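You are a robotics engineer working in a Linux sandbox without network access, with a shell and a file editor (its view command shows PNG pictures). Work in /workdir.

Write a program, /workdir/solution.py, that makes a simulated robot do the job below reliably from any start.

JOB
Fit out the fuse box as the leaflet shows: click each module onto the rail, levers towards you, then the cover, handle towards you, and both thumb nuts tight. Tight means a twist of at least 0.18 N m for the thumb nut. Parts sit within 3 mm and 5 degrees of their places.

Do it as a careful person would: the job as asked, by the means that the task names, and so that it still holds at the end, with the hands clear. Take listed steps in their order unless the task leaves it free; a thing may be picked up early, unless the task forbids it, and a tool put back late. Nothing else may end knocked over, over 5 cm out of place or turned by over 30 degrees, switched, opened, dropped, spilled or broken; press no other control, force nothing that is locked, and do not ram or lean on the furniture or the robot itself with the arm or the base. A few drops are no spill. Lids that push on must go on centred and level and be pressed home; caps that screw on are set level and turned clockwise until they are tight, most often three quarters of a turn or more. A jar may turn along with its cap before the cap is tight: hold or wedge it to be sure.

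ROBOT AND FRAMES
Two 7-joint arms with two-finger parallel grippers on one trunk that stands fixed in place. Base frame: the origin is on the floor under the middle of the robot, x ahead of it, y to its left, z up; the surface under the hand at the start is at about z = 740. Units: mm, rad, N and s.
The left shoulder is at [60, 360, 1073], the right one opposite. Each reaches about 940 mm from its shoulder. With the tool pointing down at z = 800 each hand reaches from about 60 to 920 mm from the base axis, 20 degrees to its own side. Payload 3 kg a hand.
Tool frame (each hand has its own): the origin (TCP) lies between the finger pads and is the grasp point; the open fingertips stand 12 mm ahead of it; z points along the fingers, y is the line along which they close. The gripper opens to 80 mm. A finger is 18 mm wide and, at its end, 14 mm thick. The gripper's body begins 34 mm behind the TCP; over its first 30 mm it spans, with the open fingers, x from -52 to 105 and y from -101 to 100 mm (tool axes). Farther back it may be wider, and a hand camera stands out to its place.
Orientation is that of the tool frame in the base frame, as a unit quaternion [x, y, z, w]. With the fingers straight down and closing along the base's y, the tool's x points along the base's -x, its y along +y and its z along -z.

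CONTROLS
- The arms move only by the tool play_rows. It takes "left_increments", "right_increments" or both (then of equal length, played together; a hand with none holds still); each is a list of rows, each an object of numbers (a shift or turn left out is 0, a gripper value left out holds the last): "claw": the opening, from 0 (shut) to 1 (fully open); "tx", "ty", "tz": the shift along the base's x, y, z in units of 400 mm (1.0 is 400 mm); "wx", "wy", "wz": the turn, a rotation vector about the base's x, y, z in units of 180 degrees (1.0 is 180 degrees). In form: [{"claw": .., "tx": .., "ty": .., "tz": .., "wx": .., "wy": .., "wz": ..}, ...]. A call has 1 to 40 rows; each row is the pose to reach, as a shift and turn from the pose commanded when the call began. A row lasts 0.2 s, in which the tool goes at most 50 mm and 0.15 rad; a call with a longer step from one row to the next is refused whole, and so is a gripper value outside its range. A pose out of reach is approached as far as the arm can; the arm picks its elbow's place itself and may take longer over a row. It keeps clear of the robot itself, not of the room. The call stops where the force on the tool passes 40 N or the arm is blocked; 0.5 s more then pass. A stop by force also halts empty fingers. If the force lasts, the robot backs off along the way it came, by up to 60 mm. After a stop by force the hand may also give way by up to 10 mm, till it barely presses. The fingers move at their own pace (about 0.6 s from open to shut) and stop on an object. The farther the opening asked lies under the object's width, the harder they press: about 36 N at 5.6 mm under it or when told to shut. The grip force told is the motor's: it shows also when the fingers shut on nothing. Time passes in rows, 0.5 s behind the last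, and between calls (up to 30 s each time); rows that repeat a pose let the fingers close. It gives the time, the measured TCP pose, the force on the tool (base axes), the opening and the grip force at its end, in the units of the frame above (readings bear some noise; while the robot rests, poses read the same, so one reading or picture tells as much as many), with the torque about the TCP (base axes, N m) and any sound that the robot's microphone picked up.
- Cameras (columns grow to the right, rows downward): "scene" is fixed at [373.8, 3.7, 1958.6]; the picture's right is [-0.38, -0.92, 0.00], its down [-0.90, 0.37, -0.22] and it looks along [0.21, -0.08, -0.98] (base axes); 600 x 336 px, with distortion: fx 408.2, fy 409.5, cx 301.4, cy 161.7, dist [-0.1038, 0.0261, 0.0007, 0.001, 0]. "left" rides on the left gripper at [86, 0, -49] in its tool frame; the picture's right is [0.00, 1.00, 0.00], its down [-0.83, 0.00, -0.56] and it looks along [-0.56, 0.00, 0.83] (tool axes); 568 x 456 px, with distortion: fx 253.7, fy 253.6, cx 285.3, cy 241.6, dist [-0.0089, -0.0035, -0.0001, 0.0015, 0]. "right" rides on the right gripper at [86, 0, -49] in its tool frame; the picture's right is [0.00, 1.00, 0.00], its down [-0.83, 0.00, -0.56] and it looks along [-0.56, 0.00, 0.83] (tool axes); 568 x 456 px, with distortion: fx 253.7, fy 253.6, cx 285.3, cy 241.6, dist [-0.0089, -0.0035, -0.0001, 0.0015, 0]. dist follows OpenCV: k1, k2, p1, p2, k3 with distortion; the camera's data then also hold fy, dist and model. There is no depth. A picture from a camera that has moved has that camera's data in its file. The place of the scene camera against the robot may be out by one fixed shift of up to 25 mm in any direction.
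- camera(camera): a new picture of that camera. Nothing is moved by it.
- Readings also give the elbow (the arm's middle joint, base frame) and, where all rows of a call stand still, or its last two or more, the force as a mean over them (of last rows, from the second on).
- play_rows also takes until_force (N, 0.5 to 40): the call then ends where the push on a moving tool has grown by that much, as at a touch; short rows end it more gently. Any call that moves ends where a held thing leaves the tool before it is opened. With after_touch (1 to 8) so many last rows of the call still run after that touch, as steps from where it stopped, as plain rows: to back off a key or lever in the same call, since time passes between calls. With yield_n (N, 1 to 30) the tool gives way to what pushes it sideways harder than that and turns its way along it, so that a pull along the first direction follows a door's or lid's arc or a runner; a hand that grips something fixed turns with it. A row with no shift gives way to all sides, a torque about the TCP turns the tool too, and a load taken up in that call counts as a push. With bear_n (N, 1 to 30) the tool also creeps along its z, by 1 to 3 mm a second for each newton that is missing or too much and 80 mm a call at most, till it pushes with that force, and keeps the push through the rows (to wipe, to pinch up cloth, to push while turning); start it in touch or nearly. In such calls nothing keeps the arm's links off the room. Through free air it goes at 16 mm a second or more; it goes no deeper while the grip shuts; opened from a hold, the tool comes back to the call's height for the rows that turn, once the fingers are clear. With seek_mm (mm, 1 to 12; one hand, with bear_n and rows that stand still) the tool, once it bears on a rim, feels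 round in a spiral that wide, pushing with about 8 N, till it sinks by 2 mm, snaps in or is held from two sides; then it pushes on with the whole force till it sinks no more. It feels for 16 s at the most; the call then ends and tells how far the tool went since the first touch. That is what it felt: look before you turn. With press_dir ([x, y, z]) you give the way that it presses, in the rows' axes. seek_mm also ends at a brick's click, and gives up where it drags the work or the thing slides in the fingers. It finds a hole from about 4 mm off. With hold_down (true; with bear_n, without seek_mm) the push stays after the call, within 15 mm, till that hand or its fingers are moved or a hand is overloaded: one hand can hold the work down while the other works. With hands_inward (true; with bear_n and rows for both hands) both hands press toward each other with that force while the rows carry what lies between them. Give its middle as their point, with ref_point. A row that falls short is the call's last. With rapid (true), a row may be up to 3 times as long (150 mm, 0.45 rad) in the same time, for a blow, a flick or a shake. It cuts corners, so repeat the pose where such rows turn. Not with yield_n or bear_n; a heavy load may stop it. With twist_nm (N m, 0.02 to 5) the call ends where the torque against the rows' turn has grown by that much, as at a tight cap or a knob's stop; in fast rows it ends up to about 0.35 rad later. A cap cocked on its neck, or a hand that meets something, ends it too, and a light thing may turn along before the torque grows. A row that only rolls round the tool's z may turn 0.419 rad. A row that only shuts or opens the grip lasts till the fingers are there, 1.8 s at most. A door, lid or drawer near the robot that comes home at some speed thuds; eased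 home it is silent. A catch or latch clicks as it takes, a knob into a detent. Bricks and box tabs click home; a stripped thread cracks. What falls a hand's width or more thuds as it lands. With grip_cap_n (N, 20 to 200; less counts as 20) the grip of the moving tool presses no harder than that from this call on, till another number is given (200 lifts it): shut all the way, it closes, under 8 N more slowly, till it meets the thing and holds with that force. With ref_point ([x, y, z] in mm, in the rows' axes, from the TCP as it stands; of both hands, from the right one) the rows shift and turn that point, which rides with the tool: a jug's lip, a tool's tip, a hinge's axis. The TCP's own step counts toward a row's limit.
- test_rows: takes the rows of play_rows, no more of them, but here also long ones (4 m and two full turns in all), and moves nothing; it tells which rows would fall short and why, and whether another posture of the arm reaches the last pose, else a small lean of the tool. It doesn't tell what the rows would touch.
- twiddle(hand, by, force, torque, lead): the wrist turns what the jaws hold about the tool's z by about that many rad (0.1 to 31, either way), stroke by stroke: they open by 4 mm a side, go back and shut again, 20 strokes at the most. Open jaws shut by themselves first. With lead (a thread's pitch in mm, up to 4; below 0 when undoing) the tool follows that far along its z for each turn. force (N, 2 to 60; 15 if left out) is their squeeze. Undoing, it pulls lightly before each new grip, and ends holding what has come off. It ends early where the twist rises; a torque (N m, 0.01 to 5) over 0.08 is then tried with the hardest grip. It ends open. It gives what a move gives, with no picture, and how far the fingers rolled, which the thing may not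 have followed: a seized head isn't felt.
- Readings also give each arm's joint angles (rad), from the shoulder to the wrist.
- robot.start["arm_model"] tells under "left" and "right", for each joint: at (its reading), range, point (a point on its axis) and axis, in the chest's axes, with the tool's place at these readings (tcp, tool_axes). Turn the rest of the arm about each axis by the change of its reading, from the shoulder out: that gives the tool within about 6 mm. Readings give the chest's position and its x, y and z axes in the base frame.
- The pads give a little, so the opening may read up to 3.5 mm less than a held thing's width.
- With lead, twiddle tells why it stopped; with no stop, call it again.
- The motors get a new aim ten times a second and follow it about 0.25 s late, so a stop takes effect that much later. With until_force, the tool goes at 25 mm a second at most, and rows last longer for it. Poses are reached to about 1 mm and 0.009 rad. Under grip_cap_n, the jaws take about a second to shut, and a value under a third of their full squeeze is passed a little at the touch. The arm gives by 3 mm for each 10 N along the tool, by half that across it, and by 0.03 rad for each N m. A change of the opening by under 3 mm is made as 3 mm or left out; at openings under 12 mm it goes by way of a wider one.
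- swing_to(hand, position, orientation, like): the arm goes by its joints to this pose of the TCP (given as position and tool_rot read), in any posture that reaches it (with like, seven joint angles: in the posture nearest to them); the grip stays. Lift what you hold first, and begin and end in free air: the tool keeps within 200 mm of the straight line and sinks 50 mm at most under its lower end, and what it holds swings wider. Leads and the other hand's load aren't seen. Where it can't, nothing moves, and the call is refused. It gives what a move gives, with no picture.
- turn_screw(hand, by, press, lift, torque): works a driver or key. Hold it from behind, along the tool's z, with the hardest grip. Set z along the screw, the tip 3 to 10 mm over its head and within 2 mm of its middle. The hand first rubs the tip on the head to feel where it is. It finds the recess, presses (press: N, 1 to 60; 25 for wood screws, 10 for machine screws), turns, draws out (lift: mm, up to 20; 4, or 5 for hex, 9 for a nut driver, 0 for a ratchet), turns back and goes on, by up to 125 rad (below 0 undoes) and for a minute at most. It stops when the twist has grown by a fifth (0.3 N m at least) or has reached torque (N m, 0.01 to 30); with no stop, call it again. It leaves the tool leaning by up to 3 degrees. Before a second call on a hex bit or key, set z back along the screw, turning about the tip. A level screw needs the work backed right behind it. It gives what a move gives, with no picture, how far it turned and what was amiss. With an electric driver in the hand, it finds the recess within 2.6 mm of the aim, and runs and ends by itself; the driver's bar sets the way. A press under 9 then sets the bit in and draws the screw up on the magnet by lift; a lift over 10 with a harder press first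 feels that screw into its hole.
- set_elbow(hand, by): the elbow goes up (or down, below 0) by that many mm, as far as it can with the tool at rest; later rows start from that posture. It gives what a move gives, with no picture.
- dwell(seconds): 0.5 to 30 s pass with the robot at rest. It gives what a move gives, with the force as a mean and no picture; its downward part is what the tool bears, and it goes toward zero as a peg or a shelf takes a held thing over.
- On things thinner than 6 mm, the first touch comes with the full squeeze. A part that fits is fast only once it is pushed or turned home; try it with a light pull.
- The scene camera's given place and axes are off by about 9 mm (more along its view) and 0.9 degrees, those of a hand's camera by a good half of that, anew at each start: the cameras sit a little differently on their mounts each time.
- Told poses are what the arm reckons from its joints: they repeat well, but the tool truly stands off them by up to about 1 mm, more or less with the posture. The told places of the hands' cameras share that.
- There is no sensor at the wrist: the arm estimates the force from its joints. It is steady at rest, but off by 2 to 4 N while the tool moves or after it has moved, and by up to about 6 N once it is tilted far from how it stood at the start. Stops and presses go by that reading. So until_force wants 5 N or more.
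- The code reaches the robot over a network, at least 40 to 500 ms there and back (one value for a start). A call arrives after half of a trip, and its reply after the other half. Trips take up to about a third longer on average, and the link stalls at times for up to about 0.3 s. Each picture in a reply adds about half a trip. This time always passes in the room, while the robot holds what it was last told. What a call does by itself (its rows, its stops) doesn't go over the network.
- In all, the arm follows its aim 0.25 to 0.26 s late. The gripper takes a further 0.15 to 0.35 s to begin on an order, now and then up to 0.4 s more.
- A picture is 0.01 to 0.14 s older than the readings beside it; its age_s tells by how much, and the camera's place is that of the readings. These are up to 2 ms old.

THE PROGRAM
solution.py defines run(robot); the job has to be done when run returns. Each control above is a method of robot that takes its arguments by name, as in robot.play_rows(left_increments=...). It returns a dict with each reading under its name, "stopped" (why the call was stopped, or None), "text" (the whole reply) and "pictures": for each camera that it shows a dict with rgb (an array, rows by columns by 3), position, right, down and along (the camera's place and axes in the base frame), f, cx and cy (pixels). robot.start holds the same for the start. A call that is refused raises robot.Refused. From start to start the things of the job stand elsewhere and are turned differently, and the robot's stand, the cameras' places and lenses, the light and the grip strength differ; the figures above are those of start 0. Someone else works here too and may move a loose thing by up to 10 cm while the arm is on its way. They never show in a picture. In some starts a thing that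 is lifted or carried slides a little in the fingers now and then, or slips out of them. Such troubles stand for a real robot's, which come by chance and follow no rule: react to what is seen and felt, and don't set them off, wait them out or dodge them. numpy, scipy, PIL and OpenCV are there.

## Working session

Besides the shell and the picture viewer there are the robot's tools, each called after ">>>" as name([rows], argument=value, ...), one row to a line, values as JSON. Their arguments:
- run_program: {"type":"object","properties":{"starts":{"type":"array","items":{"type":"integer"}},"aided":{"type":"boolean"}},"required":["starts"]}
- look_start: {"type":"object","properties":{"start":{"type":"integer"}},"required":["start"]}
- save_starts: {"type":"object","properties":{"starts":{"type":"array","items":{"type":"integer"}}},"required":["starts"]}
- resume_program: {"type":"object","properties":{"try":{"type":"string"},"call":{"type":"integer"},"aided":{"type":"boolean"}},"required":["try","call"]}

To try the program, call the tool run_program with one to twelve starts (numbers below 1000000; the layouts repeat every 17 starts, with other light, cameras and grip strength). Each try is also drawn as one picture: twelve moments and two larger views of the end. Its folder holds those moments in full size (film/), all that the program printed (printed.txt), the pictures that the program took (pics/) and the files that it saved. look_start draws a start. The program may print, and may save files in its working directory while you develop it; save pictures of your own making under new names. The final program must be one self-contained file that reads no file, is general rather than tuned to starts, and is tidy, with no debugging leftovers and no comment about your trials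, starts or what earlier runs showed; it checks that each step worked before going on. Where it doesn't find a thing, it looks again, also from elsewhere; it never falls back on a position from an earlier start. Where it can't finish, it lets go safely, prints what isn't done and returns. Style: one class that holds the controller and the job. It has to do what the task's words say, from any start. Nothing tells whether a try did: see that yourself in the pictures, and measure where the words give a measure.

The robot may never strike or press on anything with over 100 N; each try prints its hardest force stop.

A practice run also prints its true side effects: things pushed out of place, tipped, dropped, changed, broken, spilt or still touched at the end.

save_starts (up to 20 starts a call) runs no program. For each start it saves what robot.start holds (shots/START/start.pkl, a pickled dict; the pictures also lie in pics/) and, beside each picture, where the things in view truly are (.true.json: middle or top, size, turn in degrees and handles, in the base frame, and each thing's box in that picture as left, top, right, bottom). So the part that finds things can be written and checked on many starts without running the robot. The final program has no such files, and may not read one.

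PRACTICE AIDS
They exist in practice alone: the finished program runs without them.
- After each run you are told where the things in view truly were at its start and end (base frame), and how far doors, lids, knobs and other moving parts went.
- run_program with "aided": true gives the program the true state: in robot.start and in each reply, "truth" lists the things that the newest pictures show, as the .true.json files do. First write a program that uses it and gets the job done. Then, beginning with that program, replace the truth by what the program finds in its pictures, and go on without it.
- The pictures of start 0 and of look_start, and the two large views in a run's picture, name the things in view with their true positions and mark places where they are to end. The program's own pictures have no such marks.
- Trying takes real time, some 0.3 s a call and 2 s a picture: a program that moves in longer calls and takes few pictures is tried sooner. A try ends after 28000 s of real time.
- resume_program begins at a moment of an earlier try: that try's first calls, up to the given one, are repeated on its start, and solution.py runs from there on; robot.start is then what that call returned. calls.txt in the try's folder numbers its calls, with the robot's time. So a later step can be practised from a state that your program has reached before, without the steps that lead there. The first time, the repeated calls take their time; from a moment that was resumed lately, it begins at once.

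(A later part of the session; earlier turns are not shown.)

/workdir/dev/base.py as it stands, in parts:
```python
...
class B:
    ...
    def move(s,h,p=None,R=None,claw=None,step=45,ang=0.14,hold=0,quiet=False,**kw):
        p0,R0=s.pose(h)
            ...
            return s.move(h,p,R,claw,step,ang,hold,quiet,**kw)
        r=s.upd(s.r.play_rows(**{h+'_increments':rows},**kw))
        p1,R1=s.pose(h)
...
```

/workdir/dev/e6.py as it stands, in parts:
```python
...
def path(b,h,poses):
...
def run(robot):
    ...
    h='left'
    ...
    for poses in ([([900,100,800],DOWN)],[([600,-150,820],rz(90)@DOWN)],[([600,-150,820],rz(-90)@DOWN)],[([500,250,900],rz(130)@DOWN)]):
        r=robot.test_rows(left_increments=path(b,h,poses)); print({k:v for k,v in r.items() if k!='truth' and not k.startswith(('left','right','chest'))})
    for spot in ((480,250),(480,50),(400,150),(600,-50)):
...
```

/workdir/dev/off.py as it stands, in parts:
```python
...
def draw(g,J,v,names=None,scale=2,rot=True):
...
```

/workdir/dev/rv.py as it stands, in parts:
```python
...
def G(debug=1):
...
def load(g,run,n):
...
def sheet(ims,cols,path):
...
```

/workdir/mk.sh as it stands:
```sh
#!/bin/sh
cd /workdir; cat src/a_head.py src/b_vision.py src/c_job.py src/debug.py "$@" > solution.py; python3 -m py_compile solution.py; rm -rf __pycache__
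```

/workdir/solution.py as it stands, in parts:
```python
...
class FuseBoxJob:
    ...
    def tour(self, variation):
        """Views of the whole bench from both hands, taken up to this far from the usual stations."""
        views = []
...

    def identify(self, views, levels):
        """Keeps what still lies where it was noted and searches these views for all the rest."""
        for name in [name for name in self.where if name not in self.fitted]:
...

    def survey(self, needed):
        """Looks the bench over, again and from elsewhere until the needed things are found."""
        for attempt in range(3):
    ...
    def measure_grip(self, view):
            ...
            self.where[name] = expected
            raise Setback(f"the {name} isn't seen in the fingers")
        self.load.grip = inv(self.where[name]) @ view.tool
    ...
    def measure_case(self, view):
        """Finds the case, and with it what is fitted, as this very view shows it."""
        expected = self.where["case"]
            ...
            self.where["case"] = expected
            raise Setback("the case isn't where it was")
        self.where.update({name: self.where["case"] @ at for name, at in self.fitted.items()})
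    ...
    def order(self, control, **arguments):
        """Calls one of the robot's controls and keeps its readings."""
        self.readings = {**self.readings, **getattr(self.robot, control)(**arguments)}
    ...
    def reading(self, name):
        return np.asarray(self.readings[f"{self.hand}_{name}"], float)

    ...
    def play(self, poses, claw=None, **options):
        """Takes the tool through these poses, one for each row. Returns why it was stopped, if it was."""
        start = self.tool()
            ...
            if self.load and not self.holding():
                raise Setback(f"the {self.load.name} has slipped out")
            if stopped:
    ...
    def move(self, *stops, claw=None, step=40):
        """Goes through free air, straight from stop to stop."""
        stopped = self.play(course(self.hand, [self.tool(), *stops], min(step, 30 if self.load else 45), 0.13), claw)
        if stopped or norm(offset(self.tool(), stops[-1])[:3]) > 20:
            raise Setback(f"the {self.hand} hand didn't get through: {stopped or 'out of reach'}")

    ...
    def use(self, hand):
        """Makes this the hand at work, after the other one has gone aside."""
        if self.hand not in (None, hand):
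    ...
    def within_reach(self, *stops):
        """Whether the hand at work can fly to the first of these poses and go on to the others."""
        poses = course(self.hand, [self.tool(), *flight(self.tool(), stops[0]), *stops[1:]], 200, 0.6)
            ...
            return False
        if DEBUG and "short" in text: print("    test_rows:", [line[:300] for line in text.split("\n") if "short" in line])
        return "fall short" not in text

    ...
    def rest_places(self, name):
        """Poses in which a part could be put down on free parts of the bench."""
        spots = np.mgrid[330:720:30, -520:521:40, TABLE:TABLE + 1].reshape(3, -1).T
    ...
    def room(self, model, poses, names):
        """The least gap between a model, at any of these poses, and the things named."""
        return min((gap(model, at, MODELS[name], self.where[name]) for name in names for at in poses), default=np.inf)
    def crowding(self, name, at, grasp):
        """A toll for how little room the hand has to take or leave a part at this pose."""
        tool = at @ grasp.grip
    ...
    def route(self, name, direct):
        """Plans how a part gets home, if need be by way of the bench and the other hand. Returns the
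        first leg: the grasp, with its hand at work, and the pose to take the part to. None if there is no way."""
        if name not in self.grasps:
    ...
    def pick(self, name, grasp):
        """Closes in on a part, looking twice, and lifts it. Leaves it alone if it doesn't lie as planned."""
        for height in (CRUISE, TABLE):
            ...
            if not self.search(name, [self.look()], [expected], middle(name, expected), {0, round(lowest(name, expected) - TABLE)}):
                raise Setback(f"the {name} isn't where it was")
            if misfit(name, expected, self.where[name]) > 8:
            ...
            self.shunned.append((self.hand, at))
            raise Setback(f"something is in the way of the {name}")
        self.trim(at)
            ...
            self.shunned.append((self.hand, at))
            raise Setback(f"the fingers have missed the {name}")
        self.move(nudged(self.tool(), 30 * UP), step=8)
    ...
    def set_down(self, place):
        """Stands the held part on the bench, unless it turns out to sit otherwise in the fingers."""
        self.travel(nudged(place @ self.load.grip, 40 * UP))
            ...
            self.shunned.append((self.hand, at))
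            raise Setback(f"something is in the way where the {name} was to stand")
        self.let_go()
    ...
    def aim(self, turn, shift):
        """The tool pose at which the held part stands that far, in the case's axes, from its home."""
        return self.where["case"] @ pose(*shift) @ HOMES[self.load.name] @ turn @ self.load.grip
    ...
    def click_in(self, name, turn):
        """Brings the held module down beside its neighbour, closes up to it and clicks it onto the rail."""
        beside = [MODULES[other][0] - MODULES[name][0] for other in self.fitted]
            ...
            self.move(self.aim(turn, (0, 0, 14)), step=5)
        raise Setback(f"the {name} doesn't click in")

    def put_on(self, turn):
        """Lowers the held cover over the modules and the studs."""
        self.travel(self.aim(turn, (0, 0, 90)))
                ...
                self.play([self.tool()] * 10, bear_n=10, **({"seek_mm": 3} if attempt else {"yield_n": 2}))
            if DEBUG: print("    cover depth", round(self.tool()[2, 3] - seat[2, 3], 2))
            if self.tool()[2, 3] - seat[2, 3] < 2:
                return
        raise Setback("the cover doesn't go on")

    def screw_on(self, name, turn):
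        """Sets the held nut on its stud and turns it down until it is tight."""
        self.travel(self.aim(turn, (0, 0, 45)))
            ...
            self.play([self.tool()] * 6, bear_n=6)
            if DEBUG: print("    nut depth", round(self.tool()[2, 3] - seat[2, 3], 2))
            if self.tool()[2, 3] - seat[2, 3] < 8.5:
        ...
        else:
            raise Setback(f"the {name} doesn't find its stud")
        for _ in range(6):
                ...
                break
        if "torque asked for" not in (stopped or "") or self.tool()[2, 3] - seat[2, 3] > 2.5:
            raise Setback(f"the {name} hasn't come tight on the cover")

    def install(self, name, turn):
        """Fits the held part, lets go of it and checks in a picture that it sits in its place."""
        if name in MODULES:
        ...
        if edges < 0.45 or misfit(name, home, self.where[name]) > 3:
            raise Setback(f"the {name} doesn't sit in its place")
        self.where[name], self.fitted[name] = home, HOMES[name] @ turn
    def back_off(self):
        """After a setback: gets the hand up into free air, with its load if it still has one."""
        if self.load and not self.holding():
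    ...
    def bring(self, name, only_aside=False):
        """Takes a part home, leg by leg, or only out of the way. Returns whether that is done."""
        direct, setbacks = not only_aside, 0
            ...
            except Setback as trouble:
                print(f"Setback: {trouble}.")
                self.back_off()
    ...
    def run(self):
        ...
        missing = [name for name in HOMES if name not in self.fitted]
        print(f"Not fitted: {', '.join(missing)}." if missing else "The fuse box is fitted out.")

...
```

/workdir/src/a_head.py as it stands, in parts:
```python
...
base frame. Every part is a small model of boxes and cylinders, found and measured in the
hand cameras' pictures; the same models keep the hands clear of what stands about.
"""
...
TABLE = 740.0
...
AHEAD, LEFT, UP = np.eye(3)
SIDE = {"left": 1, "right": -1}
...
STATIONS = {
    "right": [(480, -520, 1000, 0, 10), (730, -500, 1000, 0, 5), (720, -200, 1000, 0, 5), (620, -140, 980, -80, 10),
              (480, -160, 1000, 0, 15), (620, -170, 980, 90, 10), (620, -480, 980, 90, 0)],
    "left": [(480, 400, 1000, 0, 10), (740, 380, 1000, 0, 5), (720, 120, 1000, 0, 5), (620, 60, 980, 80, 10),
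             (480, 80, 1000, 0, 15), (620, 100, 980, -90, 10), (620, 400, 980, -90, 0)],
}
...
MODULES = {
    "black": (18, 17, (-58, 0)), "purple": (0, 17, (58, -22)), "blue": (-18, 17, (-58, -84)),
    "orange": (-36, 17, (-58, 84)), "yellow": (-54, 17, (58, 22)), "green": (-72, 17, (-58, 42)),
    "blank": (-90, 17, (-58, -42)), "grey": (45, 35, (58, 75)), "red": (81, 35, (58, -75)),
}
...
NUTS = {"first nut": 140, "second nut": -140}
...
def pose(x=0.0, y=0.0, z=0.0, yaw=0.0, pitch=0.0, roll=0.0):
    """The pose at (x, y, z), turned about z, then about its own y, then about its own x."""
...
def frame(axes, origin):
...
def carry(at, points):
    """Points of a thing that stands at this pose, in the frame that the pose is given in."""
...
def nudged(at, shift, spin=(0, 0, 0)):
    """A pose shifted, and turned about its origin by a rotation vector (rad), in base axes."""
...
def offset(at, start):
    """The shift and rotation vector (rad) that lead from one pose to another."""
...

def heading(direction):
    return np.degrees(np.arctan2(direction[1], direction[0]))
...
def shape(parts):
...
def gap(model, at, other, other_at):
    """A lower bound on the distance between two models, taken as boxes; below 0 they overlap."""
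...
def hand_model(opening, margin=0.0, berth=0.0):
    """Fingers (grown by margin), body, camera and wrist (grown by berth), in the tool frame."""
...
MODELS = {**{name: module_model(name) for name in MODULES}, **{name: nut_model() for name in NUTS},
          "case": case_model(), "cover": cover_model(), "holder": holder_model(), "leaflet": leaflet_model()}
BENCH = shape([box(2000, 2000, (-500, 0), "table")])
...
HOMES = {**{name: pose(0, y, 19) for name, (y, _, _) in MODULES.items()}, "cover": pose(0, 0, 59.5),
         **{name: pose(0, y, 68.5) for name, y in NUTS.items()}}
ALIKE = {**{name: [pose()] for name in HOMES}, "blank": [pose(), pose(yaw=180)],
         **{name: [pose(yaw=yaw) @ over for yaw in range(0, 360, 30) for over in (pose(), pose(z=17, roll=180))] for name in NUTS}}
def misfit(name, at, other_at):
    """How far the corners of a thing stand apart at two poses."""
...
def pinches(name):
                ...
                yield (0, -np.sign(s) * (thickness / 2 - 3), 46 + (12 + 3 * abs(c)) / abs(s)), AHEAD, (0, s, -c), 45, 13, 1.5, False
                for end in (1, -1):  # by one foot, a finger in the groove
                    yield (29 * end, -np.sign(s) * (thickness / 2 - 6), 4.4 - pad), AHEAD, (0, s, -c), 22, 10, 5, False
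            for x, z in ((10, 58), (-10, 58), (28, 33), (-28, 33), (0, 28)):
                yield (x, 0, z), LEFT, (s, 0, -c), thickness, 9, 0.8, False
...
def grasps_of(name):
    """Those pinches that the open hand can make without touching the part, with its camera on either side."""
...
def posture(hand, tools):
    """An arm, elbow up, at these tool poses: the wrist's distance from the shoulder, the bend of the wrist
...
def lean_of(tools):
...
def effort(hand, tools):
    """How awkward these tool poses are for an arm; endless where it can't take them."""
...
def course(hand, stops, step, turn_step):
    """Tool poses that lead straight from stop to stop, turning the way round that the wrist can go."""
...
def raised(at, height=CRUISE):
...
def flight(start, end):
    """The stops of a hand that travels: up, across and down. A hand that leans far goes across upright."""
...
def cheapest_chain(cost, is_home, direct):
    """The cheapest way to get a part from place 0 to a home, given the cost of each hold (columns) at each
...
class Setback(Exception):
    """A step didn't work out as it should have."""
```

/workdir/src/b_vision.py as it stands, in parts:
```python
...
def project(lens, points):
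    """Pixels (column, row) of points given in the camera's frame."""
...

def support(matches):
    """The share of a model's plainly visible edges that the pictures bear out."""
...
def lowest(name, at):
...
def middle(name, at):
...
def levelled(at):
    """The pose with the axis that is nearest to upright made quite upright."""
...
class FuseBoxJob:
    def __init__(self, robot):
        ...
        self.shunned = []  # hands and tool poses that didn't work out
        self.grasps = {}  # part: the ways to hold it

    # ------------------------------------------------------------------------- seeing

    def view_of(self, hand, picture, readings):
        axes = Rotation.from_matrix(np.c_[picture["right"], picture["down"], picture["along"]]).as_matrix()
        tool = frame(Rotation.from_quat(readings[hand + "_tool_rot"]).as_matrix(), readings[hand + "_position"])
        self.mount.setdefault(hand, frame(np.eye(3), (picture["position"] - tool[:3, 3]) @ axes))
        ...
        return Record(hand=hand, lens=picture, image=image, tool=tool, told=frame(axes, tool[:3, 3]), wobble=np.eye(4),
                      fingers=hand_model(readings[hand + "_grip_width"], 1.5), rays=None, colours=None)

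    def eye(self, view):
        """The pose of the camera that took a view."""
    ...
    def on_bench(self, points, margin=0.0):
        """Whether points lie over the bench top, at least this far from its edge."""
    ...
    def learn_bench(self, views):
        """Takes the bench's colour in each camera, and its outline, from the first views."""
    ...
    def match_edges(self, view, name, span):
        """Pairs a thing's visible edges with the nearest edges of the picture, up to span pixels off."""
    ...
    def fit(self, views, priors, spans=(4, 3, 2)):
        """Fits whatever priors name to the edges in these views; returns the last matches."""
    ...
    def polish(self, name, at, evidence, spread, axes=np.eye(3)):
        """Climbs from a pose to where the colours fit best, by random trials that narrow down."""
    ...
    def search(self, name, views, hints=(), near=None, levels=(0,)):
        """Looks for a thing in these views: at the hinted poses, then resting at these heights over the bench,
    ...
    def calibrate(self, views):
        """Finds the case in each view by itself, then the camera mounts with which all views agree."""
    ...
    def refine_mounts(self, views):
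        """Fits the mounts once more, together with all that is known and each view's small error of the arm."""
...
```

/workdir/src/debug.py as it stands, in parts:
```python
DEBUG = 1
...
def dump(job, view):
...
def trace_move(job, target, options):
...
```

```bash
cd /workdir && cp -r src /tmp/src_old && python3 - <<'EOF'
p='src/a_head.py'; s=open(p).read()
s=s.replace('''                for end in (1, -1):  # by one foot, a finger in the groove
                    yield (29 * end, -np.sign(s) * (thickness / 2 - 6), 4.4 - pad), AHEAD, (0, s, -c), 22, 10, 5, False
''','')
open(p,'w').write(s)
p='src/b_vision.py'; s=open(p).read()
s=s.replace('''        self.grasps = {}  # part: the ways to hold it
''','''        self.grasps = {}  # part: the ways to hold it
        self.unsure = False  # whether a setback may have shifted things since the last survey
''')
open(p,'w').write(s)
EOF
cat > src/c_job.py <<'EOF'

    def look(self):
        picture = self.order("camera", camera=self.hand)["pictures"][self.hand]
        view = self.view_of(self.hand, picture, self.readings)
        if DEBUG: dump(self, view)
        return view

    def tour(self, variation):
        """Views of the whole bench from both hands, taken up to this far from the usual stations."""
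        views = []
        for hand in sorted(SIDE, key=lambda hand: hand != self.hand):
            self.use(hand)
            for x, y, z, yaw, lean in STATIONS[hand]:
                dx, dy, dz = self.random.uniform(-variation, variation, 3)
                self.travel(pose(x - abs(dx), y + dy, z - abs(dz), yaw, 180 + lean), claw=80)
                views.append(self.look())
        return views

    def note_fitted(self):
        self.where.update({name: self.where["case"] @ at for name, at in self.fitted.items()})

    def identify(self, views, levels):
        """Keeps what still lies where it was noted and searches these views for all the rest."""
        for name in [name for name in self.where if name not in self.fitted]:
            self.search(name, views, [self.where[name]], levels=())
        if "case" in self.where or self.search("case", views):
            self.note_fitted()
        holder_known = "holder" in self.where
        for name in ("leaflet", "holder", "cover", "purple", "blue", "orange", "yellow", "green"):
            if name not in self.where:
                self.search(name, views, levels=levels if name in HOMES else (0,))
        if not holder_known:
            self.search("holder", views, [self.where["holder"]] if "holder" in self.where else [])
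        for name in HOMES:
            if name not in self.where:
                self.search(name, views, levels=levels)

    def survey(self, needed):
        """Looks the bench over, again and from elsewhere until the needed things are found."""
        for attempt in range(3):
            views = self.tour(30 * attempt)
            first = self.bench is None
            if first:
                self.learn_bench(views)
                if not self.calibrate(views):
                    self.bench, self.mount = None, {}
                    continue
            for levels in ((0,), (6, 20, 35), (50, 68, 85)):
                self.identify(views, levels)
                if first and levels == (0,):
                    self.refine_mounts(views)
                if self.where.keys() >= set(needed):
                    self.unsure = False
                    return True
        return False

    def measure_grip(self, view):
        """Finds how the held part sits in the fingers, where it can only have slid along the pads."""
        name, axes = self.load.name, view.tool[:3, :3]
        expected, trials = self.where.pop(name), []
        evidence = [self.evidence(view)]
        for spread in (0, 2, 4, 7):
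            self.where[name] = self.polish(name, expected, evidence, spread * np.array([1, 0, 1, 0, 0.03, 0]), axes) if spread else expected
            prior = self.where[name], axes, [0.6, 0.4, 0.6, 0.005, 0.015, 0.005]
            edges = support(self.fit([view], {name: prior}, (6, 4, 3, 2)))
            trials.append((edges - 0.1 * bool(spread), self.where.pop(name)))
            if edges > 0.72:
                break
        edges, self.where[name] = max(trials, key=lambda trial: trial[0])
        if DEBUG: print("    grip", name, [round(float(t[0]), 2) for t in trials], offset(inv(view.tool) @ self.where[name], inv(view.tool) @ expected) * [1, 1, 1, 57, 57, 57])
        if edges < 0.35:
            self.where[name] = expected
            raise Setback(f"the {name} isn't seen in the fingers")
        self.load.grip = inv(self.where[name]) @ view.tool

    def measure_case(self, view):
        """Finds the case, and with it what is fitted, as this very view shows it."""
        expected = self.where["case"]
        prior = levelled(nudged(expected, (TABLE - expected[2, 3]) * UP)), np.eye(3), [1, 1, 0.5, 0.001, 0.001, 0.004]
        edges = support(self.fit([view], {"case": prior}, (4, 3, 2)))
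        if DEBUG: print("    case", round(edges, 2), self.where["case"][:3, 3], round(heading(self.where["case"][:3, 0]), 2))
        if edges < 0.35:
            self.where["case"] = expected
            raise Setback("the case isn't where it was")
        self.note_fitted()

    # ------------------------------------------------------------------------- moving

    def order(self, control, **arguments):
        """Calls one of the robot's controls and keeps its readings."""
        self.readings = {**self.readings, **getattr(self.robot, control)(**arguments)}
        if self.load:
            self.where[self.load.name] = self.tool() @ inv(self.load.grip)
        return self.readings

    def reading(self, name):
        return np.asarray(self.readings[f"{self.hand}_{name}"], float)

    def tool(self):
        return frame(Rotation.from_quat(self.reading("tool_rot")).as_matrix(), self.reading("position"))

    def rows(self, poses, start, claw=None):
        rows = [dict(zip(("tx", "ty", "tz", "wx", "wy", "wz"), (offset(at, start) / ([400] * 3 + [np.pi] * 3)).tolist()))
                for at in poses]
        return {self.hand + "_increments": [row if claw is None else {**row, "claw": claw / 80} for row in rows]}

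    def holding(self):
        return -5 < self.reading("grip_width") - self.load.width < 4

    def play(self, poses, claw=None, **options):
        """Takes the tool through these poses, one for each row. Returns why it was stopped, if it was."""
        start = self.tool()
        for first in range(0, len(poses), 40):
            stopped = self.order("play_rows", **self.rows(poses[first:first + 40], start, claw), **options)["stopped"]
            if DEBUG: trace_move(self, poses[min(first + 39, len(poses) - 1)], options)
            if self.load and not self.holding():
                raise Setback(f"the {self.load.name} has slipped out")
            if stopped:
                return stopped
            start = poses[min(first + 40, len(poses)) - 1]
        return None

    def move(self, *stops, claw=None, step=45):
        """Goes through free air, straight from stop to stop."""
        stopped = self.play(course(self.hand, [self.tool(), *stops], min(step, 35) if self.load else step, 0.14), claw)
        if stopped or norm(offset(self.tool(), stops[-1])[:3]) > 20:
            raise Setback(f"the {self.hand} hand didn't get through: {stopped or 'out of reach'}")

    def travel(self, end, claw=None):
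        self.move(*flight(self.tool(), end), claw=claw)

    def feel_to(self, *stops, step=5):
        """Goes slowly from stop to stop, or to a touch on the way; returns how far short it ends."""
        for _ in range(5):
            before = self.tool()
            stopped = self.play(course(self.hand, [before, *stops], step, 0.05), until_force=8)
            short, stops = norm(offset(stops[-1], self.tool())[:3]), stops[-1:]
            if not stopped or short < 1 or norm(offset(self.tool(), before)[:3]) < 1.5:
                break
        return short

    def jaws(self, opening):
        self.play([self.tool()] * 2, opening)

    def use(self, hand):
        """Makes this the hand at work, after the other one has gone aside."""
        if self.hand not in (None, hand):
            self.park()
        self.hand = hand

    def park(self):
        self.travel(pose(400, 560 * SIDE[self.hand], 1050, pitch=180), claw=80)

    def within_reach(self, *stops):
        """Whether the hand at work can fly to the first of these poses and go on to the others."""
        poses = course(self.hand, [self.tool(), *flight(self.tool(), stops[0]), *stops[1:]], 200, 0.6)
        try:
            text = self.robot.test_rows(**self.rows(poses[-40:], self.tool()))["text"]
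        except self.robot.Refused:
            return False
        if DEBUG and "short" in text: print("    test_rows:", [line[:300] for line in text.split("\n") if "short" in line])
        return "fall short" not in text

    # ----------------------------------------------------------------------- planning

    def others(self, name):
        return [other for other in self.where if other != name]

    def merit_of(self, name, spots):
        """How good these spots of the bench are for a part: free of other things, and well within reach."""
        room = np.full(len(spots), 140.0)
        for other in self.others(name):
            local = carry(inv(self.where[other]), spots)
            outside = local - np.clip(local, *MODELS[other].bounds)
            room = np.minimum(room, norm(outside[:, np.abs(self.where[other][2, :3]) < 0.9], axis=1))
        return room - norm((spots[:, :2] - [500, 0]) * [1, 0.5], axis=1) / 4 - 1000 * ~self.on_bench(spots, 70)

    def rest_places(self, name):
        """Poses in which a part could be put down on free parts of the bench."""
        spots = np.mgrid[330:720:30, -520:521:40, TABLE:TABLE + 1].reshape(3, -1).T
        merit, places = self.merit_of(name, spots), []
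        for _ in range(9):
            spot = spots[merit.argmax()]
            merit[norm(spots - spot, axis=1) < 85] = -np.inf
            for rest, yaw in itertools.product(MODELS[name].rests[:1 if name in NUTS else 5], range(0, 360, 45)):
                at = pose(yaw=yaw) @ rest
                places.append(nudged(at, spot - middle(name, at) * [1, 1, 0] - lowest(name, at) * UP))
        return places

    def room(self, model, poses, names):
        """The least gap between a model, at any of these poses, and the things named."""
        return min((gap(model, at, MODELS[name], self.where[name]) for name in names for at in poses), default=np.inf)

    def crowding(self, name, at, grasp):
        """A toll for how little room the hand has to take or leave a part at this pose."""
        tool = at @ grasp.grip
        back = tool @ pose(z=-45)
        opened, shut = hand_model(grasp.opening, berth=3), hand_model(grasp.width, berth=3)
        room = gap(opened, tool, BENCH, pose(z=TABLE))
        if room > 1:
            approach = [tool, tool @ pose(z=-20), back, nudged(back, 40 * UP), raised(back)]
            room = min(room, self.room(opened, approach, self.others(name)),
                       self.room(shut, [tool, nudged(tool, 15 * UP), nudged(tool, 45 * UP)], self.others(name)))
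        return max(2.5 - room, 0) ** 2 if room > 0.3 else np.inf

    def hold_costs(self, places, holds, is_home):
        """The tool pose and the cost of each hold (columns) at each place of a part (rows)."""
        hands = np.array([hand for hand, _ in holds])
        tools = places[:, None] @ np.array([grasp.grip for _, grasp in holds])
        cost = np.tile([grasp.toll + 0.1 * (hand != self.hand) for hand, grasp in holds], (len(places), 1))
        for hand in SIDE:
            cost[:, hands == hand] += effort(hand, tools[:, hands == hand])
        cost[is_home] += np.where([grasp.final for _, grasp in holds], (lean_of(tools[is_home]) / 10) ** 2, np.inf)
        cost[tools[..., 2, 3] + 12 * tools[..., 2, 2] - 9 * np.abs(tools[..., 2, 0]) < TABLE + 1] = np.inf
        cost += norm(places[:, :2, 3] - places[1, :2, 3], axis=1)[:, None] / 2000
        for hand, at in self.shunned:
            cost[similar(tools, at) & (hands == hand)] += 6
        return tools, cost

    def route(self, name, direct):
        """Plans how a part gets home, if need be by way of the bench and the other hand. Returns the
        first leg: the grasp, with its hand at work, and the pose to take the part to. None if there is no way."""
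        if name not in self.grasps:
            self.grasps[name] = grasps_of(name)
        lifted = [nudged(self.where[name], lift * UP) for lift in (10, 30)]
        if not self.load and self.room(MODELS[name], lifted, set(self.others(name)) & set(HOMES) - set(self.fitted)) < -2:
            return None
        homes = [self.where["case"] @ HOMES[name] @ turn for turn in ALIKE[name]]
        places = np.array([self.where[name], *homes, *self.rest_places(name)])
        is_home = (np.arange(len(places)) > 0) & (np.arange(len(places)) <= len(homes))
        holds = [(self.hand, self.load)] * bool(self.load) + [(hand, grasp) for hand in SIDE for grasp in self.grasps[name]]
        hands = np.array([hand for hand, _ in holds])
        tools, cost = self.hold_costs(places, holds, is_home)
        weighed, tested = set(), set()
        if self.load:
            cost[0], cost[0, 0] = np.inf, 0
            weighed, tested = {(0, 0)}, {(0, 0)}
        for _ in range(3000):
            chain = cheapest_chain(cost, is_home, direct)
            if chain is None or len(tested) > 24:
                break
            fresh = set(chain) - weighed
            for place, hold in fresh:
                if place > len(homes) and self.room(MODELS[name], [places[place]], self.others(name)) < 15:
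                    cost[place] = np.inf
                cost[place, hold] += self.crowding(name, places[place], holds[hold][1])
            weighed |= fresh
            if fresh:
                continue
            (_, hold), (place, _) = chain[:2]
            self.use(hands[hold])
            for end in sorted(set(chain[:2]) - tested):
                tested.add(end)
                if not self.within_reach(tools[end], tools[end] @ pose(z=-45)):
                    cost[similar(tools, tools[end]) & (hands == self.hand)] += 6
                    cost[end] = np.inf
                    break
            else:
                if DEBUG: trace_plan(self, name, chain, places, holds, tools, cost, len(weighed))
                return Record(grasp=holds[hold][1], place=places[place], turn=ALIKE[name][place - 1] if is_home[place] else None)
        return None

    def drags(self, name):
        """Ways to slide a module that lies on its side to where there is more room, the best first:
        the hand, its pose with the fingertips on the module, and the shift."""
        at, others = self.where[name], self.others(name)
        if name not in MODULES or abs(at[2, 1]) < 0.85:
            return
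        spot = carry(at, [0, np.sign(at[2, 1]) * MODULES[name][1] / 2, 26])
        tools = np.array([pose(*spot, yaw, 180 + lean) @ pose(9 * np.sign(lean), 0, -12)
                          for yaw in range(0, 360, 20) for lean in range(-60, 61, 15)])
        shifts = np.array([pose(yaw=yaw)[:3, 0] * length for yaw in range(0, 360, 20) for length in (40, 80, 120, 160)])
        merit = self.merit_of(name, (spot + shifts) * [1, 1, 0] + TABLE * UP)
        fingers, snug = hand_model(12, berth=3), min(self.room(MODELS[name], [at], others), 3) - 0.5
        holds = sorted(((effort(hand, tool), hand, tool) for hand in SIDE for tool in tools), key=lambda hold: hold[0])
        holds = [(hand, tool) for cost, hand, tool in holds if np.isfinite(cost) and gap(fingers, tool, BENCH, pose(z=TABLE)) > 3
                 and self.room(fingers, [tool, nudged(tool, 30 * UP), raised(tool)], others) > 2]
        for shift in shifts[np.argsort(-merit)[:np.sum(merit > -500)]]:
            way = np.linspace(0, shift, int(norm(shift) / 20) + 1)[1:]
            if self.room(MODELS[name], [nudged(at, each) for each in way], others) > snug:
                for hand, tool in holds[:12]:
                    if np.isfinite(effort(hand, nudged(tool, shift))) and self.room(fingers, [nudged(tool, each) for each in way], others) > 2:
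                        yield hand, tool, shift

    # ----------------------------------------------------------------------- handling

    def lies_as_noted(self, name):
        """Looks at a part from where the hand is and notes its pose anew; returns whether that is about the same."""
        noted = self.where[name]
        if not self.search(name, [self.look()], [noted], middle(name, noted), {0, round(lowest(name, noted) - TABLE)}):
            raise Setback(f"the {name} isn't where it was")
        return misfit(name, noted, self.where[name]) < 8

    def pick(self, name, grasp):
        """Closes in on a part, looking twice, and lifts it. Leaves it alone if it doesn't lie as planned."""
        self.travel(raised(self.where[name] @ grasp.grip @ pose(z=-45)), claw=grasp.opening)
        if not self.lies_as_noted(name):
            return
        self.move(self.where[name] @ grasp.grip @ pose(z=-45), step=30)
        if not self.lies_as_noted(name):
            return
        at = self.where[name] @ grasp.grip
        if self.feel_to(at @ pose(z=-35), at) > 3:
            self.shunned.append((self.hand, at))
            raise Setback(f"something is in the way of the {name}")
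        self.jaws(0)
        x, _, z, _, pitch, _ = offset(inv(at) @ self.tool(), np.eye(4))
        self.load = Record(**{**vars(grasp), "name": name, "grip": grasp.grip @ pose(x, 0, z, pitch=np.degrees(pitch))})
        if not self.holding():
            self.shunned.append((self.hand, at))
            raise Setback(f"the fingers have missed the {name}")
        self.play(course(self.hand, [self.tool(), nudged(self.tool(), 30 * UP)], 8, 0.1))
        self.move(raised(self.tool()))

    def let_go(self):
        """Opens the fingers and draws them back."""
        opening, self.load = self.load.opening, None
        self.jaws(opening)
        self.move(nudged(self.tool() @ pose(z=-45), 8 * UP), step=15)

    def set_down(self, place):
        """Stands the held part on the bench, unless it turns out to sit otherwise in the fingers."""
        name, planned = self.load.name, place @ self.load.grip
        self.travel(nudged(planned, 40 * UP))
        self.measure_grip(self.look())
        if misfit(name, place, planned @ inv(self.load.grip)) > 6 and np.isinf(self.crowding(name, place, self.load)):
            return
        at = place @ self.load.grip
        self.feel_to(nudged(at, 25 * UP), nudged(at, -12 * UP), step=2.5)
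        if self.tool()[2, 3] > at[2, 3] + 6:
            self.shunned.append((self.hand, at))
            raise Setback(f"something is in the way where the {name} was to stand")
        self.ease_off()
        self.let_go()
        self.where[name] = place

    def ease_off(self):
        """Takes the push out of a hand that has come down on something."""
        self.play([nudged(self.tool(), 0.5 * max(self.reading("force")[2] - 2, 0) * UP)] * 2)

    def drag(self, name):
        """Slides a module clear under the fingertips. Returns whether there was a way to try."""
        for hand, tool, shift in itertools.islice(self.drags(name), 10):
            self.use(hand)
            if not self.within_reach(tool, nudged(tool, shift)):
                continue
            if DEBUG: print("  drag", name, hand, tool[:3, 3], "lean", lean_of(tool), posture(hand, tool), shift)
            held = inv(self.where[name]) @ tool
            self.travel(raised(tool), claw=12)
            if self.lies_as_noted(name):
                tool = self.where[name] @ held
                self.move(nudged(tool, 20 * UP), step=30)
                self.feel_to(nudged(tool, -6 * UP), step=2.5)
                self.play(course(hand, [self.tool(), nudged(self.tool(), shift)], 6, 0.1), bear_n=8, press_dir=[0, 0, -1])
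                self.move(nudged(self.tool(), 25 * UP), step=8)
                self.move(raised(self.tool()), claw=80)
                self.where[name] = nudged(self.where[name], shift)
                self.lies_as_noted(name)
            return True
        return False

    # ------------------------------------------------------------------------ fitting

    def aim(self, turn, shift):
        """The tool pose at which the held part stands that far, in the case's axes, from its home."""
        return self.where["case"] @ pose(*shift) @ HOMES[self.load.name] @ turn @ self.load.grip

    def line_up(self, turn, shift):
        """Brings the held part to that offset from its home, measuring it and the case in one picture."""
        for _ in range(3):
            self.move(self.aim(turn, shift), step=15)
            view = self.look()
            self.measure_grip(view)
            self.measure_case(view)
            if misfit(self.load.name, self.where[self.load.name], self.aim(turn, shift) @ inv(self.load.grip)) < 4:
                return

    def has_slid(self):
        """Whether a new picture shows the held part's spot between the pads elsewhere than thought."""
        grip = self.load.grip
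        self.measure_grip(self.look())
        change, self.load.grip = offset(self.load.grip, grip), grip
        return norm(change[:3]) > 1.8 or norm(change[3:]) > 0.05

    def press_home(self, seat):
        """Presses the held module down in small steps, holding the hand over its seat. Returns whether it clicked."""
        strain = np.zeros(6)
        for _ in range(18):
            depth = self.tool()[2, 3] - seat[2, 3]
            target = nudged(seat, (depth - 3) * UP)
            stopped = self.play([target] * 2)
            clicked = "snap" in self.readings["text"]
            if stopped:
                return clicked
            strain += offset(target, self.tool())
            if clicked or depth > 5 and self.reading("force")[2] > 26:
                break
        if DEBUG: print("    pressed", round(self.tool()[2, 3] - seat[2, 3], 2), clicked)
        self.play([nudged(self.tool(), -strain[:3], -strain[3:])] * 2)
        return clicked

    def click_in(self, name, turn):
        """Brings the held module down beside its neighbour, closes up to it and clicks it onto the rail."""
        beside = [MODULES[other][0] - MODULES[name][0] for other in self.fitted]
        aside = 2.5 * (any(-40 < y < 0 for y in beside) - any(0 < y < 40 for y in beside))
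        self.travel(self.aim(turn, (0, aside, 90)))
        for forward in (0, 0, -0.8, 0.8):
            self.line_up(turn, (0, aside, 90))
            free = self.feel_to(self.aim(turn, (0, aside, 82)), self.aim(turn, (0, aside, 14))) < 4
            if free and not self.has_slid():
                self.move(self.aim(turn, (forward, 0, 12)), self.aim(turn, (forward, 0, 8)), step=3)
                if self.press_home(self.aim(turn, (forward, 0, 0))):
                    return
            self.move(nudged(self.tool(), 12 * UP), step=4)
        raise Setback(f"the {name} doesn't click in")

    def put_on(self, turn):
        """Lowers the held cover over the modules and the studs."""
        self.travel(self.aim(turn, (0, 0, 70)))
        for attempt in range(4):
            self.line_up(turn, (0, 0, 45))
            seat = self.aim(turn, (0, 0, 0))
            if self.feel_to(nudged(seat, 38 * UP), nudged(seat, -3 * UP), step=2.5) > 5:
                self.play([self.tool()] * 10, bear_n=10, **({"seek_mm": 3} if attempt else {"yield_n": 2}))
            if DEBUG: print("    cover depth", round(self.tool()[2, 3] - seat[2, 3], 2))
            if self.tool()[2, 3] - seat[2, 3] < 2:
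                self.ease_off()
                return
            self.move(nudged(self.tool(), 20 * UP), step=5)
        raise Setback("the cover doesn't go on")

    def screw_on(self, name, turn):
        """Sets the held nut on its stud and turns it down until it is tight."""
        self.travel(self.aim(turn, (0, 0, 45)))
        for _ in range(3):
            self.line_up(turn, (0, 0, 22))
            seat = self.aim(turn, (0, 0, 0))
            self.feel_to(nudged(seat, 16 * UP), nudged(seat, 3 * UP), step=2)
            self.play([self.tool()] * 6, bear_n=6)
            if DEBUG: print("    nut depth", round(self.tool()[2, 3] - seat[2, 3], 2))
            if self.tool()[2, 3] - seat[2, 3] < 9:
                break
            self.move(nudged(self.tool(), 12 * UP), step=4)
        else:
            raise Setback(f"the {name} doesn't find its stud")
        for _ in range(6):
            stopped = self.order("twiddle", hand=self.hand, by=14, force=15, torque=0.28, lead=1.0)["stopped"]
            if DEBUG: trace_move(self, seat, "twiddle")
            if stopped:
                break
        if "torque asked for" not in (stopped or "") or self.tool()[2, 3] - seat[2, 3] > 2.5:
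            raise Setback(f"the {name} hasn't come tight on the cover")

    def install(self, name, turn):
        """Fits the held part, lets go of it and checks in a picture that it sits in its place."""
        if name in MODULES:
            self.click_in(name, turn)
        elif name in NUTS:
            self.screw_on(name, turn)
        else:
            self.put_on(turn)
        self.let_go()
        view = self.look()
        self.measure_case(view)
        self.where[name] = home = self.where["case"] @ HOMES[name] @ turn
        edges = support(self.fit([view], {name: (home, np.eye(3), [1, 1, 0.5, 0.01, 0.01, 0.01])}, (6, 4, 3, 2)))
        if DEBUG: print("    seated", name, round(edges, 2), offset(self.where[name], home) * [1, 1, 1, 57, 57, 57])
        if edges < 0.45 or norm(middle(name, self.where[name]) - middle(name, home)) > 2.8:
            raise Setback(f"the {name} doesn't sit in its place")
        self.where[name], self.fitted[name] = home, HOMES[name] @ turn

    # ------------------------------------------------------------------------ the job

    def back_off(self):
        """After a setback: gets the hand up into free air, with its load if it still has one."""
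        for _ in range(3):
            if self.load and not self.holding():
                self.load = None
            back = self.tool() if self.load else self.tool() @ pose(z=-40)
            try:
                return self.move(back, raised(back), step=15)
            except Setback as trouble:
                print(f"Setback: {trouble}.")

    def bring(self, name, only_aside=False):
        """Takes a part home, leg by leg, or only out of the way. Returns whether that is done."""
        direct, setbacks, drags = not only_aside, 0, 0
        for _ in range(30):
            try:
                if not self.load and (self.unsure or name not in self.where) and not self.survey(["case", name]):
                    return False
                leg = self.route(name, direct)
                if leg is None:
                    drags += 1
                    if self.load or drags > 4 or not self.drag(name):
                        return False
                elif not self.load:
                    self.pick(name, leg.grasp)
                elif leg.turn is not None:
                    self.install(name, leg.turn)
                    return True
                else:
                    self.set_down(leg.place)
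                    if only_aside and not self.load:
                        return True
                    direct = direct or not self.load
            except Setback as trouble:
                print(f"Setback: {trouble}.")
                self.back_off()
                self.unsure, setbacks, direct = True, setbacks + 1, not (self.load or only_aside)
                if setbacks > 7:
                    break
        return False

    def fit_part(self, name):
        """Brings a part home; where there is no way to it, clears away loose parts that lie close by."""
        cleared = set()
        while not self.bring(name):
            if self.load or name not in self.where:
                return False
            gaps = {other: self.room(MODELS[name], [self.where[name]], [other])
                    for other in set(self.others(name)) & set(HOMES) - set(self.fitted) - cleared}
            if min(gaps.values(), default=np.inf) > 80:
                return False
            nearest = min(gaps, key=gaps.get)
            cleared.add(nearest)
            if not self.bring(nearest, only_aside=True) and self.load:
                return False
        return True

    def stand_down(self):
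        """Lowers whatever is still held onto a free spot of the bench, and takes the hand aside."""
        if self.load:
            spots = [middle(self.load.name, at) for at in self.rest_places(self.load.name)]
            spot = max(spots, key=lambda spot: spot[1] * SIDE[self.hand] > 0)
            self.travel(nudged(raised(self.tool()), (spot - middle(self.load.name, self.where[self.load.name])) * [1, 1, 0]))
            self.feel_to(nudged(self.tool(), (TABLE - self.tool()[2, 3]) * UP))
            self.let_go()
        self.park()

    def run(self):
        try:
            for hand in SIDE:
                self.use(hand)
            self.survey(["case", *HOMES])
            for name in HOMES:
                if DEBUG: print("==", name, self.readings["time_s"])
                if "case" not in self.where or not self.fit_part(name):
                    break
            self.stand_down()
        except (Setback, self.robot.Refused) as trouble:
            print(f"Giving up: {trouble}.")
        missing = [name for name in HOMES if name not in self.fitted]
        print(f"Not fitted: {', '.join(missing)}." if missing else "The fuse box is fitted out.")


def run(robot):
    FuseBoxJob(robot).run()
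EOF
python3 - <<'EOF'
p='/workdir/src/a_head.py'; s=open(p).read()
s=s.replace('''def heading(direction):''','''def similar(poses, at):
    """Which of these poses are within 25 mm and about 12 degrees of that one."""
    return (norm(poses[..., :3, 3] - at[:3, 3], axis=-1) < 25) & ((poses[..., :3, :3] * at[:3, :3]).sum((-1, -2)) > 2.96)


def heading(direction):''')
open(p,'w').write(s)
EOF
./mk.sh; cat > dev/t10.py <<'EOF'
# in-hand measurement under made-up slides
import sys; sys.path.insert(0,'/workdir/dev')
from rv import *
g=G(0); globals().update({k:v for k,v in g.items() if not k.startswith('__')})
rng=np.random.default_rng(1); run=sys.argv[1]
for n in map(int,sys.argv[2:]):
    J,v,d=load(g,run,n); nm=J.load.name; g['DEBUG']=1; print(n,end=''); J.measure_grip(v); g['DEBUG']=0
    true=J.where[nm].copy(); out=[]
    for size in (1,1,3,3,3,6,6,6,10,10,10):
        a=rng.uniform(0,2*np.pi); J.load.grip=inv(true)@v.tool@pose(size*np.cos(a),0,size*np.sin(a),pitch=size*rng.uniform(-1.5,1.5)); J.where[nm]=v.tool@inv(J.load.grip)
        try: J.measure_grip(v); out.append(round(float(misfit(nm,true,J.where[nm])),1))
        except Setback: out.append('X')
    print('       ',out)
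EOF
export OMP_NUM_THREADS=1 OPENBLAS_NUM_THREADS=1; time python3 dev/t10.py 012 17 18 22 23 27 28 38 39 44 46 51 57 62
```

```text
17    grip black [0.82] [-0.41  0.24 -0.76 -0.    0.12  0.03]
        [0.7, 2.1, 3.0, 2.8, 7.0, 9.1, 3.8, 4.2, 4.7, 0.7, 8.3]
18    grip black [0.89] [-0.55  0.12 -0.2  -0.08 -1.    0.01]
        [0.6, 0.6, 3.7, 10.0, 6.8, 4.7, 11.1, 11.5, 21.7, 8.7, 15.8]
22    grip purple [0.83] [-0.32  0.07  0.52  0.08  0.24  0.13]
        [0.9, 0.5, 7.1, 2.5, 19.2, 3.3, 12.3, 6.1, 3.3, 8.1, 'X']
23    grip purple [0.76] [ 0.22  0.17 -0.33 -0.16 -0.6   0.23]
        [1.2, 1.8, 43.6, 1.4, 6.8, 41.2, 52.4, 42.9, 39.9, 43.7, 40.0]
27    grip blue [0.82] [ 0.05  0.02 -0.61  0.21  0.4  -0.02]
        [0.7, 0.7, 3.1, 0.9, 5.8, 0.8, 3.2, 7.6, 50.0, 18.4, 9.9]
28    grip blue [0.76] [ 0.12  0.08 -0.28 -0.11  0.03  0.09]
        [1.4, 0.8, 4.7, 2.7, 32.1, 'X', 'X', 8.2, 13.7, 13.2, 10.2]
38    grip yellow [0.85] [-0.56  0.17  0.26  0.08 -0.12 -0.08]
        [1.7, 1.4, 2.6, 21.7, 17.8, 4.1, 2.0, 3.9, 22.2, 16.5, 3.2]
39    grip yellow [0.78] [ 0.27  0.04 -0.37 -0.02 -0.7   0.1 ]
        [1.2, 0.7, 4.8, 3.2, 3.1, 9.8, 6.3, 12.7, 17.5, 13.0, 12.6]
44    grip green [0.89] [-0.65  0.26 -0.1  -0.06  0.48  0.11]
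        [0.5, 0.4, 1.6, 32.0, 48.2, 35.2, 32.0, 28.0, 11.6, 41.2, 22.1]
46    grip green [0.84] [ 0.13  0.08 -0.29 -0.06 -0.04  0.07]
        [0.5, 1.3, 'X', 4.5, 12.3, 6.7, 14.7, 12.3, 13.6, 11.7, 'X']
51    grip blank [0.25, 0.55, 0.51, 0.49] [-6.64 -0.    1.05 -0.03 -2.82  0.03]
        [0.6, 0.2, 2.0, 1.4, 7.5, 1.5, 4.0, 12.8, 10.2, 21.7, 10.2]
57    grip blank [0.65, 0.55, 0.46, 0.47] [ 0.33 -0.   -0.21  0.07 -0.03 -0.02]
        [0.3, 1.2, 2.6, 7.9, 5.0, 6.6, 6.1, 8.0, 3.1, 16.1, 15.2]
62    grip red [0.76] [ 0.38  0.18 -0.57  0.06  0.14 -0.2 ]
        [0.4, 2.5, 2.2, 3.1, 2.6, 0.4, 6.6, 2.7, 2.6, 'X', 24.0]
real	0m31.397s
user	0m29.417s
sys	0m1.618s
```

```bash
cd /workdir && python3 - <<'EOF'
p='src/c_job.py'; s=open(p).read()
a=s.index("    def measure_grip(self, view):"); b=s.index("    def measure_case(self, view):")
s=s[:a]+'''    def slides(self, view):
        """Poses to which the held part may have slid and swung along the pads, as the picture's edges suggest."""
        name, held = self.load.name, inv(self.load.grip)
        ridges = edge_maps(view.image)
        shifts = np.mgrid[-12:12.1:1.2, :1, -5:20:1.2].reshape(3, -1).T
        to_camera = inv(self.eye(view)) @ view.tool
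        swing = 110 / norm(carry(held, MODELS[name].corners), axis=1).max()
        found = []
        for pitch in swing * np.arange(-13, 14):
            self.where[name] = view.tool @ pose(pitch=pitch) @ held
            edges = self.match_edges(view, name, 2)
            if edges:
                seen = carry(to_camera, carry(pose(pitch=pitch) @ held, edges.points) + shifts[:, None])
                u, v = np.clip(np.rint(project(view.lens, seen)), 0, np.array(view.image.shape[1::-1]) - 1).astype(int).T
                ways = np.rint(np.arctan2(*edges.across.T[::-1]) / np.pi * len(ridges)).astype(int) % len(ridges)
                scores = (ridges[ways[:, None], v, u] - 0.4).sum(0)
                found += [(scores[i], np.r_[shifts[i], pitch / swing]) for i in np.argsort(-scores)[:12]]
        picks = []
        for _, slide in sorted(found, key=lambda each: -each[0]):
            if len(picks) < 10 and all(norm(slide - other) > 3 for other in picks):
                picks.append(slide)
        return [view.tool @ pose(*slide[:3], pitch=slide[3] * swing) @ held for slide in picks]

    def measure_grip(self, view):
        """Finds how the held part sits in the fingers. A slide has to fit clearly better than none."""
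        name, axes = self.load.name, view.tool[:3, :3]
        expected, trials = self.where[name], []
        for count, rough in enumerate([expected, expected, *self.slides(view)]):
            slack = 2 if count else 0.4
            self.where[name] = rough
            self.fit([view], {name: (rough, axes, [slack, 0.4, slack, 0.005, slack / 40, 0.005])}, (5, 3, 2))
            edges = self.match_edges(view, name, 2)
            if edges:
                score = np.sum(np.exp(-edges.miss ** 2) - 0.25) - 5 * np.log1p(misfit(name, expected, self.where[name]))
                trials.append((score, support([edges]), self.where[name]))
        score, edges, self.where[name] = max(trials, key=lambda trial: trial[0], default=(0, 0, expected))
        if DEBUG: print("    grip", name, round(edges, 2), [round(t[0]) for t in trials], offset(inv(view.tool) @ self.where[name], inv(view.tool) @ expected) * [1, 1, 1, 57, 57, 57])
        if edges < 0.35:
            self.where[name] = expected
            raise Setback(f"the {name} isn't seen in the fingers")
        self.load.grip = inv(self.where[name]) @ view.tool

'''+s[b:]
open(p,'w').write(s)
p='src/b_vision.py'; s=open(p).read()
s=s.replace('''def support(matches):''','''def edge_maps(image):
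    """For eight directions: how plain an edge across that direction lies within two pixels, from 0 to 1."""
    gain = np.sqrt(30 / (cv2.blur(image.mean(2), (7, 7)) + 15))
    dx, dy = (cv2.Sobel(image, cv2.CV_32F, *order) / 4 for order in ((1, 0), (0, 1)))
    slopes = np.array([norm(dx * np.cos(way) + dy * np.sin(way), axis=2) * gain for way in np.arange(8) * np.pi / 8])
    plain = np.clip(slopes / 10 - 0.3, 0, 1) * (slopes > 0.9 * slopes.max(0))
    return np.array([cv2.GaussianBlur(cv2.dilate(each, np.ones((3, 3))), (0, 0), 0.8) for each in plain.astype(np.float32)])


def support(matches):''')
open(p,'w').write(s)
EOF
export OMP_NUM_THREADS=1 OPENBLAS_NUM_THREADS=1; time python3 dev/t10.py 012 17 18 22 23 27 28 38 39 44 46 51 57 62
```

```text
17    grip black 0.85 [39, 41, 44, 41, 42, 30, 11, 4, 34, 39, 41, 10] [-1.78  0.06 -2.85 -0.1  -3.72  0.04]
        [0.2, 0.2, 0.3, 0.2, 0.2, 4.1, 0.3, 0.4, 0.3, 0.2, 4.1]
18    grip black 0.89 [47, 52, 46, 51, 47, 52, 17, 47, 12, 52, 47, 13] [-0.74  0.12 -0.19 -0.08 -1.2   0.03]
        [0.3, 0.3, 0.1, 3.6, 0.4, 3.6, 0.3, 0.4, 4.0, 0.1, 0.1]
22    grip purple 0.86 [52, 51, 51, 52, 49, 47, 38, 52, 20, 38, 40, 10] [-0.17 -0.    0.26  0.07  0.07  0.11]
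        [1.2, 1.1, 3.3, 1.4, 3.4, 1.4, 1.5, 1.4, 1.2, 1.6, 1.4]
23    grip purple 0.71 [20, 21, 19, 21, 23, 20, 21, 21, 19, 7, 19, 14] [-2.53 -0.07 -2.24 -0.11 -5.03 -0.06]
        [0.3, 0.3, 0.1, 0.2, 6.0, 0.9, 0.5, 6.0, 6.0, 5.8, 6.2]
27    grip blue 0.85 [55, 54, 48, 54, 55, 46, 38, 47, 54, 22, 21, 21] [-0.04  0.04 -0.52  0.2   0.42 -0.04]
        [0.4, 0.4, 0.4, 0.2, 2.3, 5.0, 0.3, 2.3, 0.1, 2.2, 0.6]
28    grip blue 0.75 [25, 25, 18, 25, 21, 6, 13, 2, -4, 19, 7, 3] [ 0.04  0.09 -0.23 -0.12  0.04  0.08]
        [1.3, 3.0, 0.9, 1.1, 0.7, 1.3, 0.7, 1.4, 20.7, 1.3, 1.3]
38    grip yellow 0.85 [56, 54, 53, 51, 52, 53, 47, 54, 53, 18, 53, 41] [-0.32  0.15  0.19  0.11  0.03 -0.08]
        [1.9, 2.3, 1.9, 2.3, 2.0, 1.9, 1.9, 2.3, 2.3, 2.2, 2.2]
39    grip yellow 0.76 [29, 31, 30, 30, 26, 28, 26, 22, 13, 29, 21, 18] [ 0.07 -0.02 -0.65  0.03 -1.2   0.09]
        [0.7, 0.2, 0.4, 3.3, 0.6, 0.8, 0.5, 0.8, 5.1, 1.8, 0.9]
44    grip green 0.91 [48, 49, 48, 48, 49, 48, 34, 39, 48, 44, 11, 17] [-0.88  0.28  0.06 -0.05  0.44  0.1 ]
        [0.4, 0.5, 0.3, 4.3, 0.2, 0.2, 0.1, 0.2, 4.2, 0.5, 0.2]
46    grip green 0.84 [19, 20, 20, 14, 19, 15, 15, 8, 11, 12, 16, 4] [ 0.78  0.09 -0.35 -0.07  0.4   0.08]
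        [1.0, 1.2, 0.4, 2.8, 1.7, 2.0, 15.8, 0.8, 24.7, 12.6, 27.5]
51    grip blank 0.67 [7, 4, 15, 15, -2, 8, 11, 8, 14, 19, 7, 9] [ 2.25 -0.   -2.4   0.    0.2   0.01]
        [0.2, 0.2, 0.6, 0.1, 0.1, 0.6, 0.4, 10.7, 10.9, 19.5, 0.2]
57    grip blank 0.67 [11, 18, 15, 11, 17, 7, 18, 7, 11, 7, 3, 8] [ 2.74 -0.   -1.19  0.05  0.66 -0.01]
        [0.5, 0.7, 1.1, 0.7, 1.0, 0.8, 0.4, 0.7, 0.4, 0.7, 1.0]
62    grip red 0.77 [72, 73, 56, 74, 55, 71, 66, 57, 58, 22, 50, 15] [ 0.44  0.17 -0.62  0.07  0.14 -0.21]
        [0.2, 0.1, 0.2, 0.1, 0.2, 0.1, 0.2, 0.2, 0.2, 0.3, 0.2]
real	1m28.767s
user	1m26.834s
sys	0m1.884s
```

```bash
cd /workdir && cat > /tmp/a.py <<'EOF'
import sys; sys.path.insert(0,'/workdir/dev')
from rv import *
g=G(0); globals().update({k:v for k,v in g.items() if not k.startswith('__')})
ims=[]
for n in (17,57):
    J,v,d=load(g,'012',n); nm=J.load.name
    J.fit([v],{nm:(J.where[nm],v.tool[:3,:3],[.4,.4,.4,.005,.01,.005])},(5,3,2))
    ims.append(draw(g,J,v,[nm],scale=4,rot=False)[850:1750,700:1600])
    J.measure_grip(v)
    ims.append(draw(g,J,v,[nm],scale=4,rot=False)[850:1750,700:1600])
sheet(ims,2,'/tmp/o.png')
EOF
export OMP_NUM_THREADS=1 OPENBLAS_NUM_THREADS=1; python3 /tmp/a.py
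```

```text
(no output)
```

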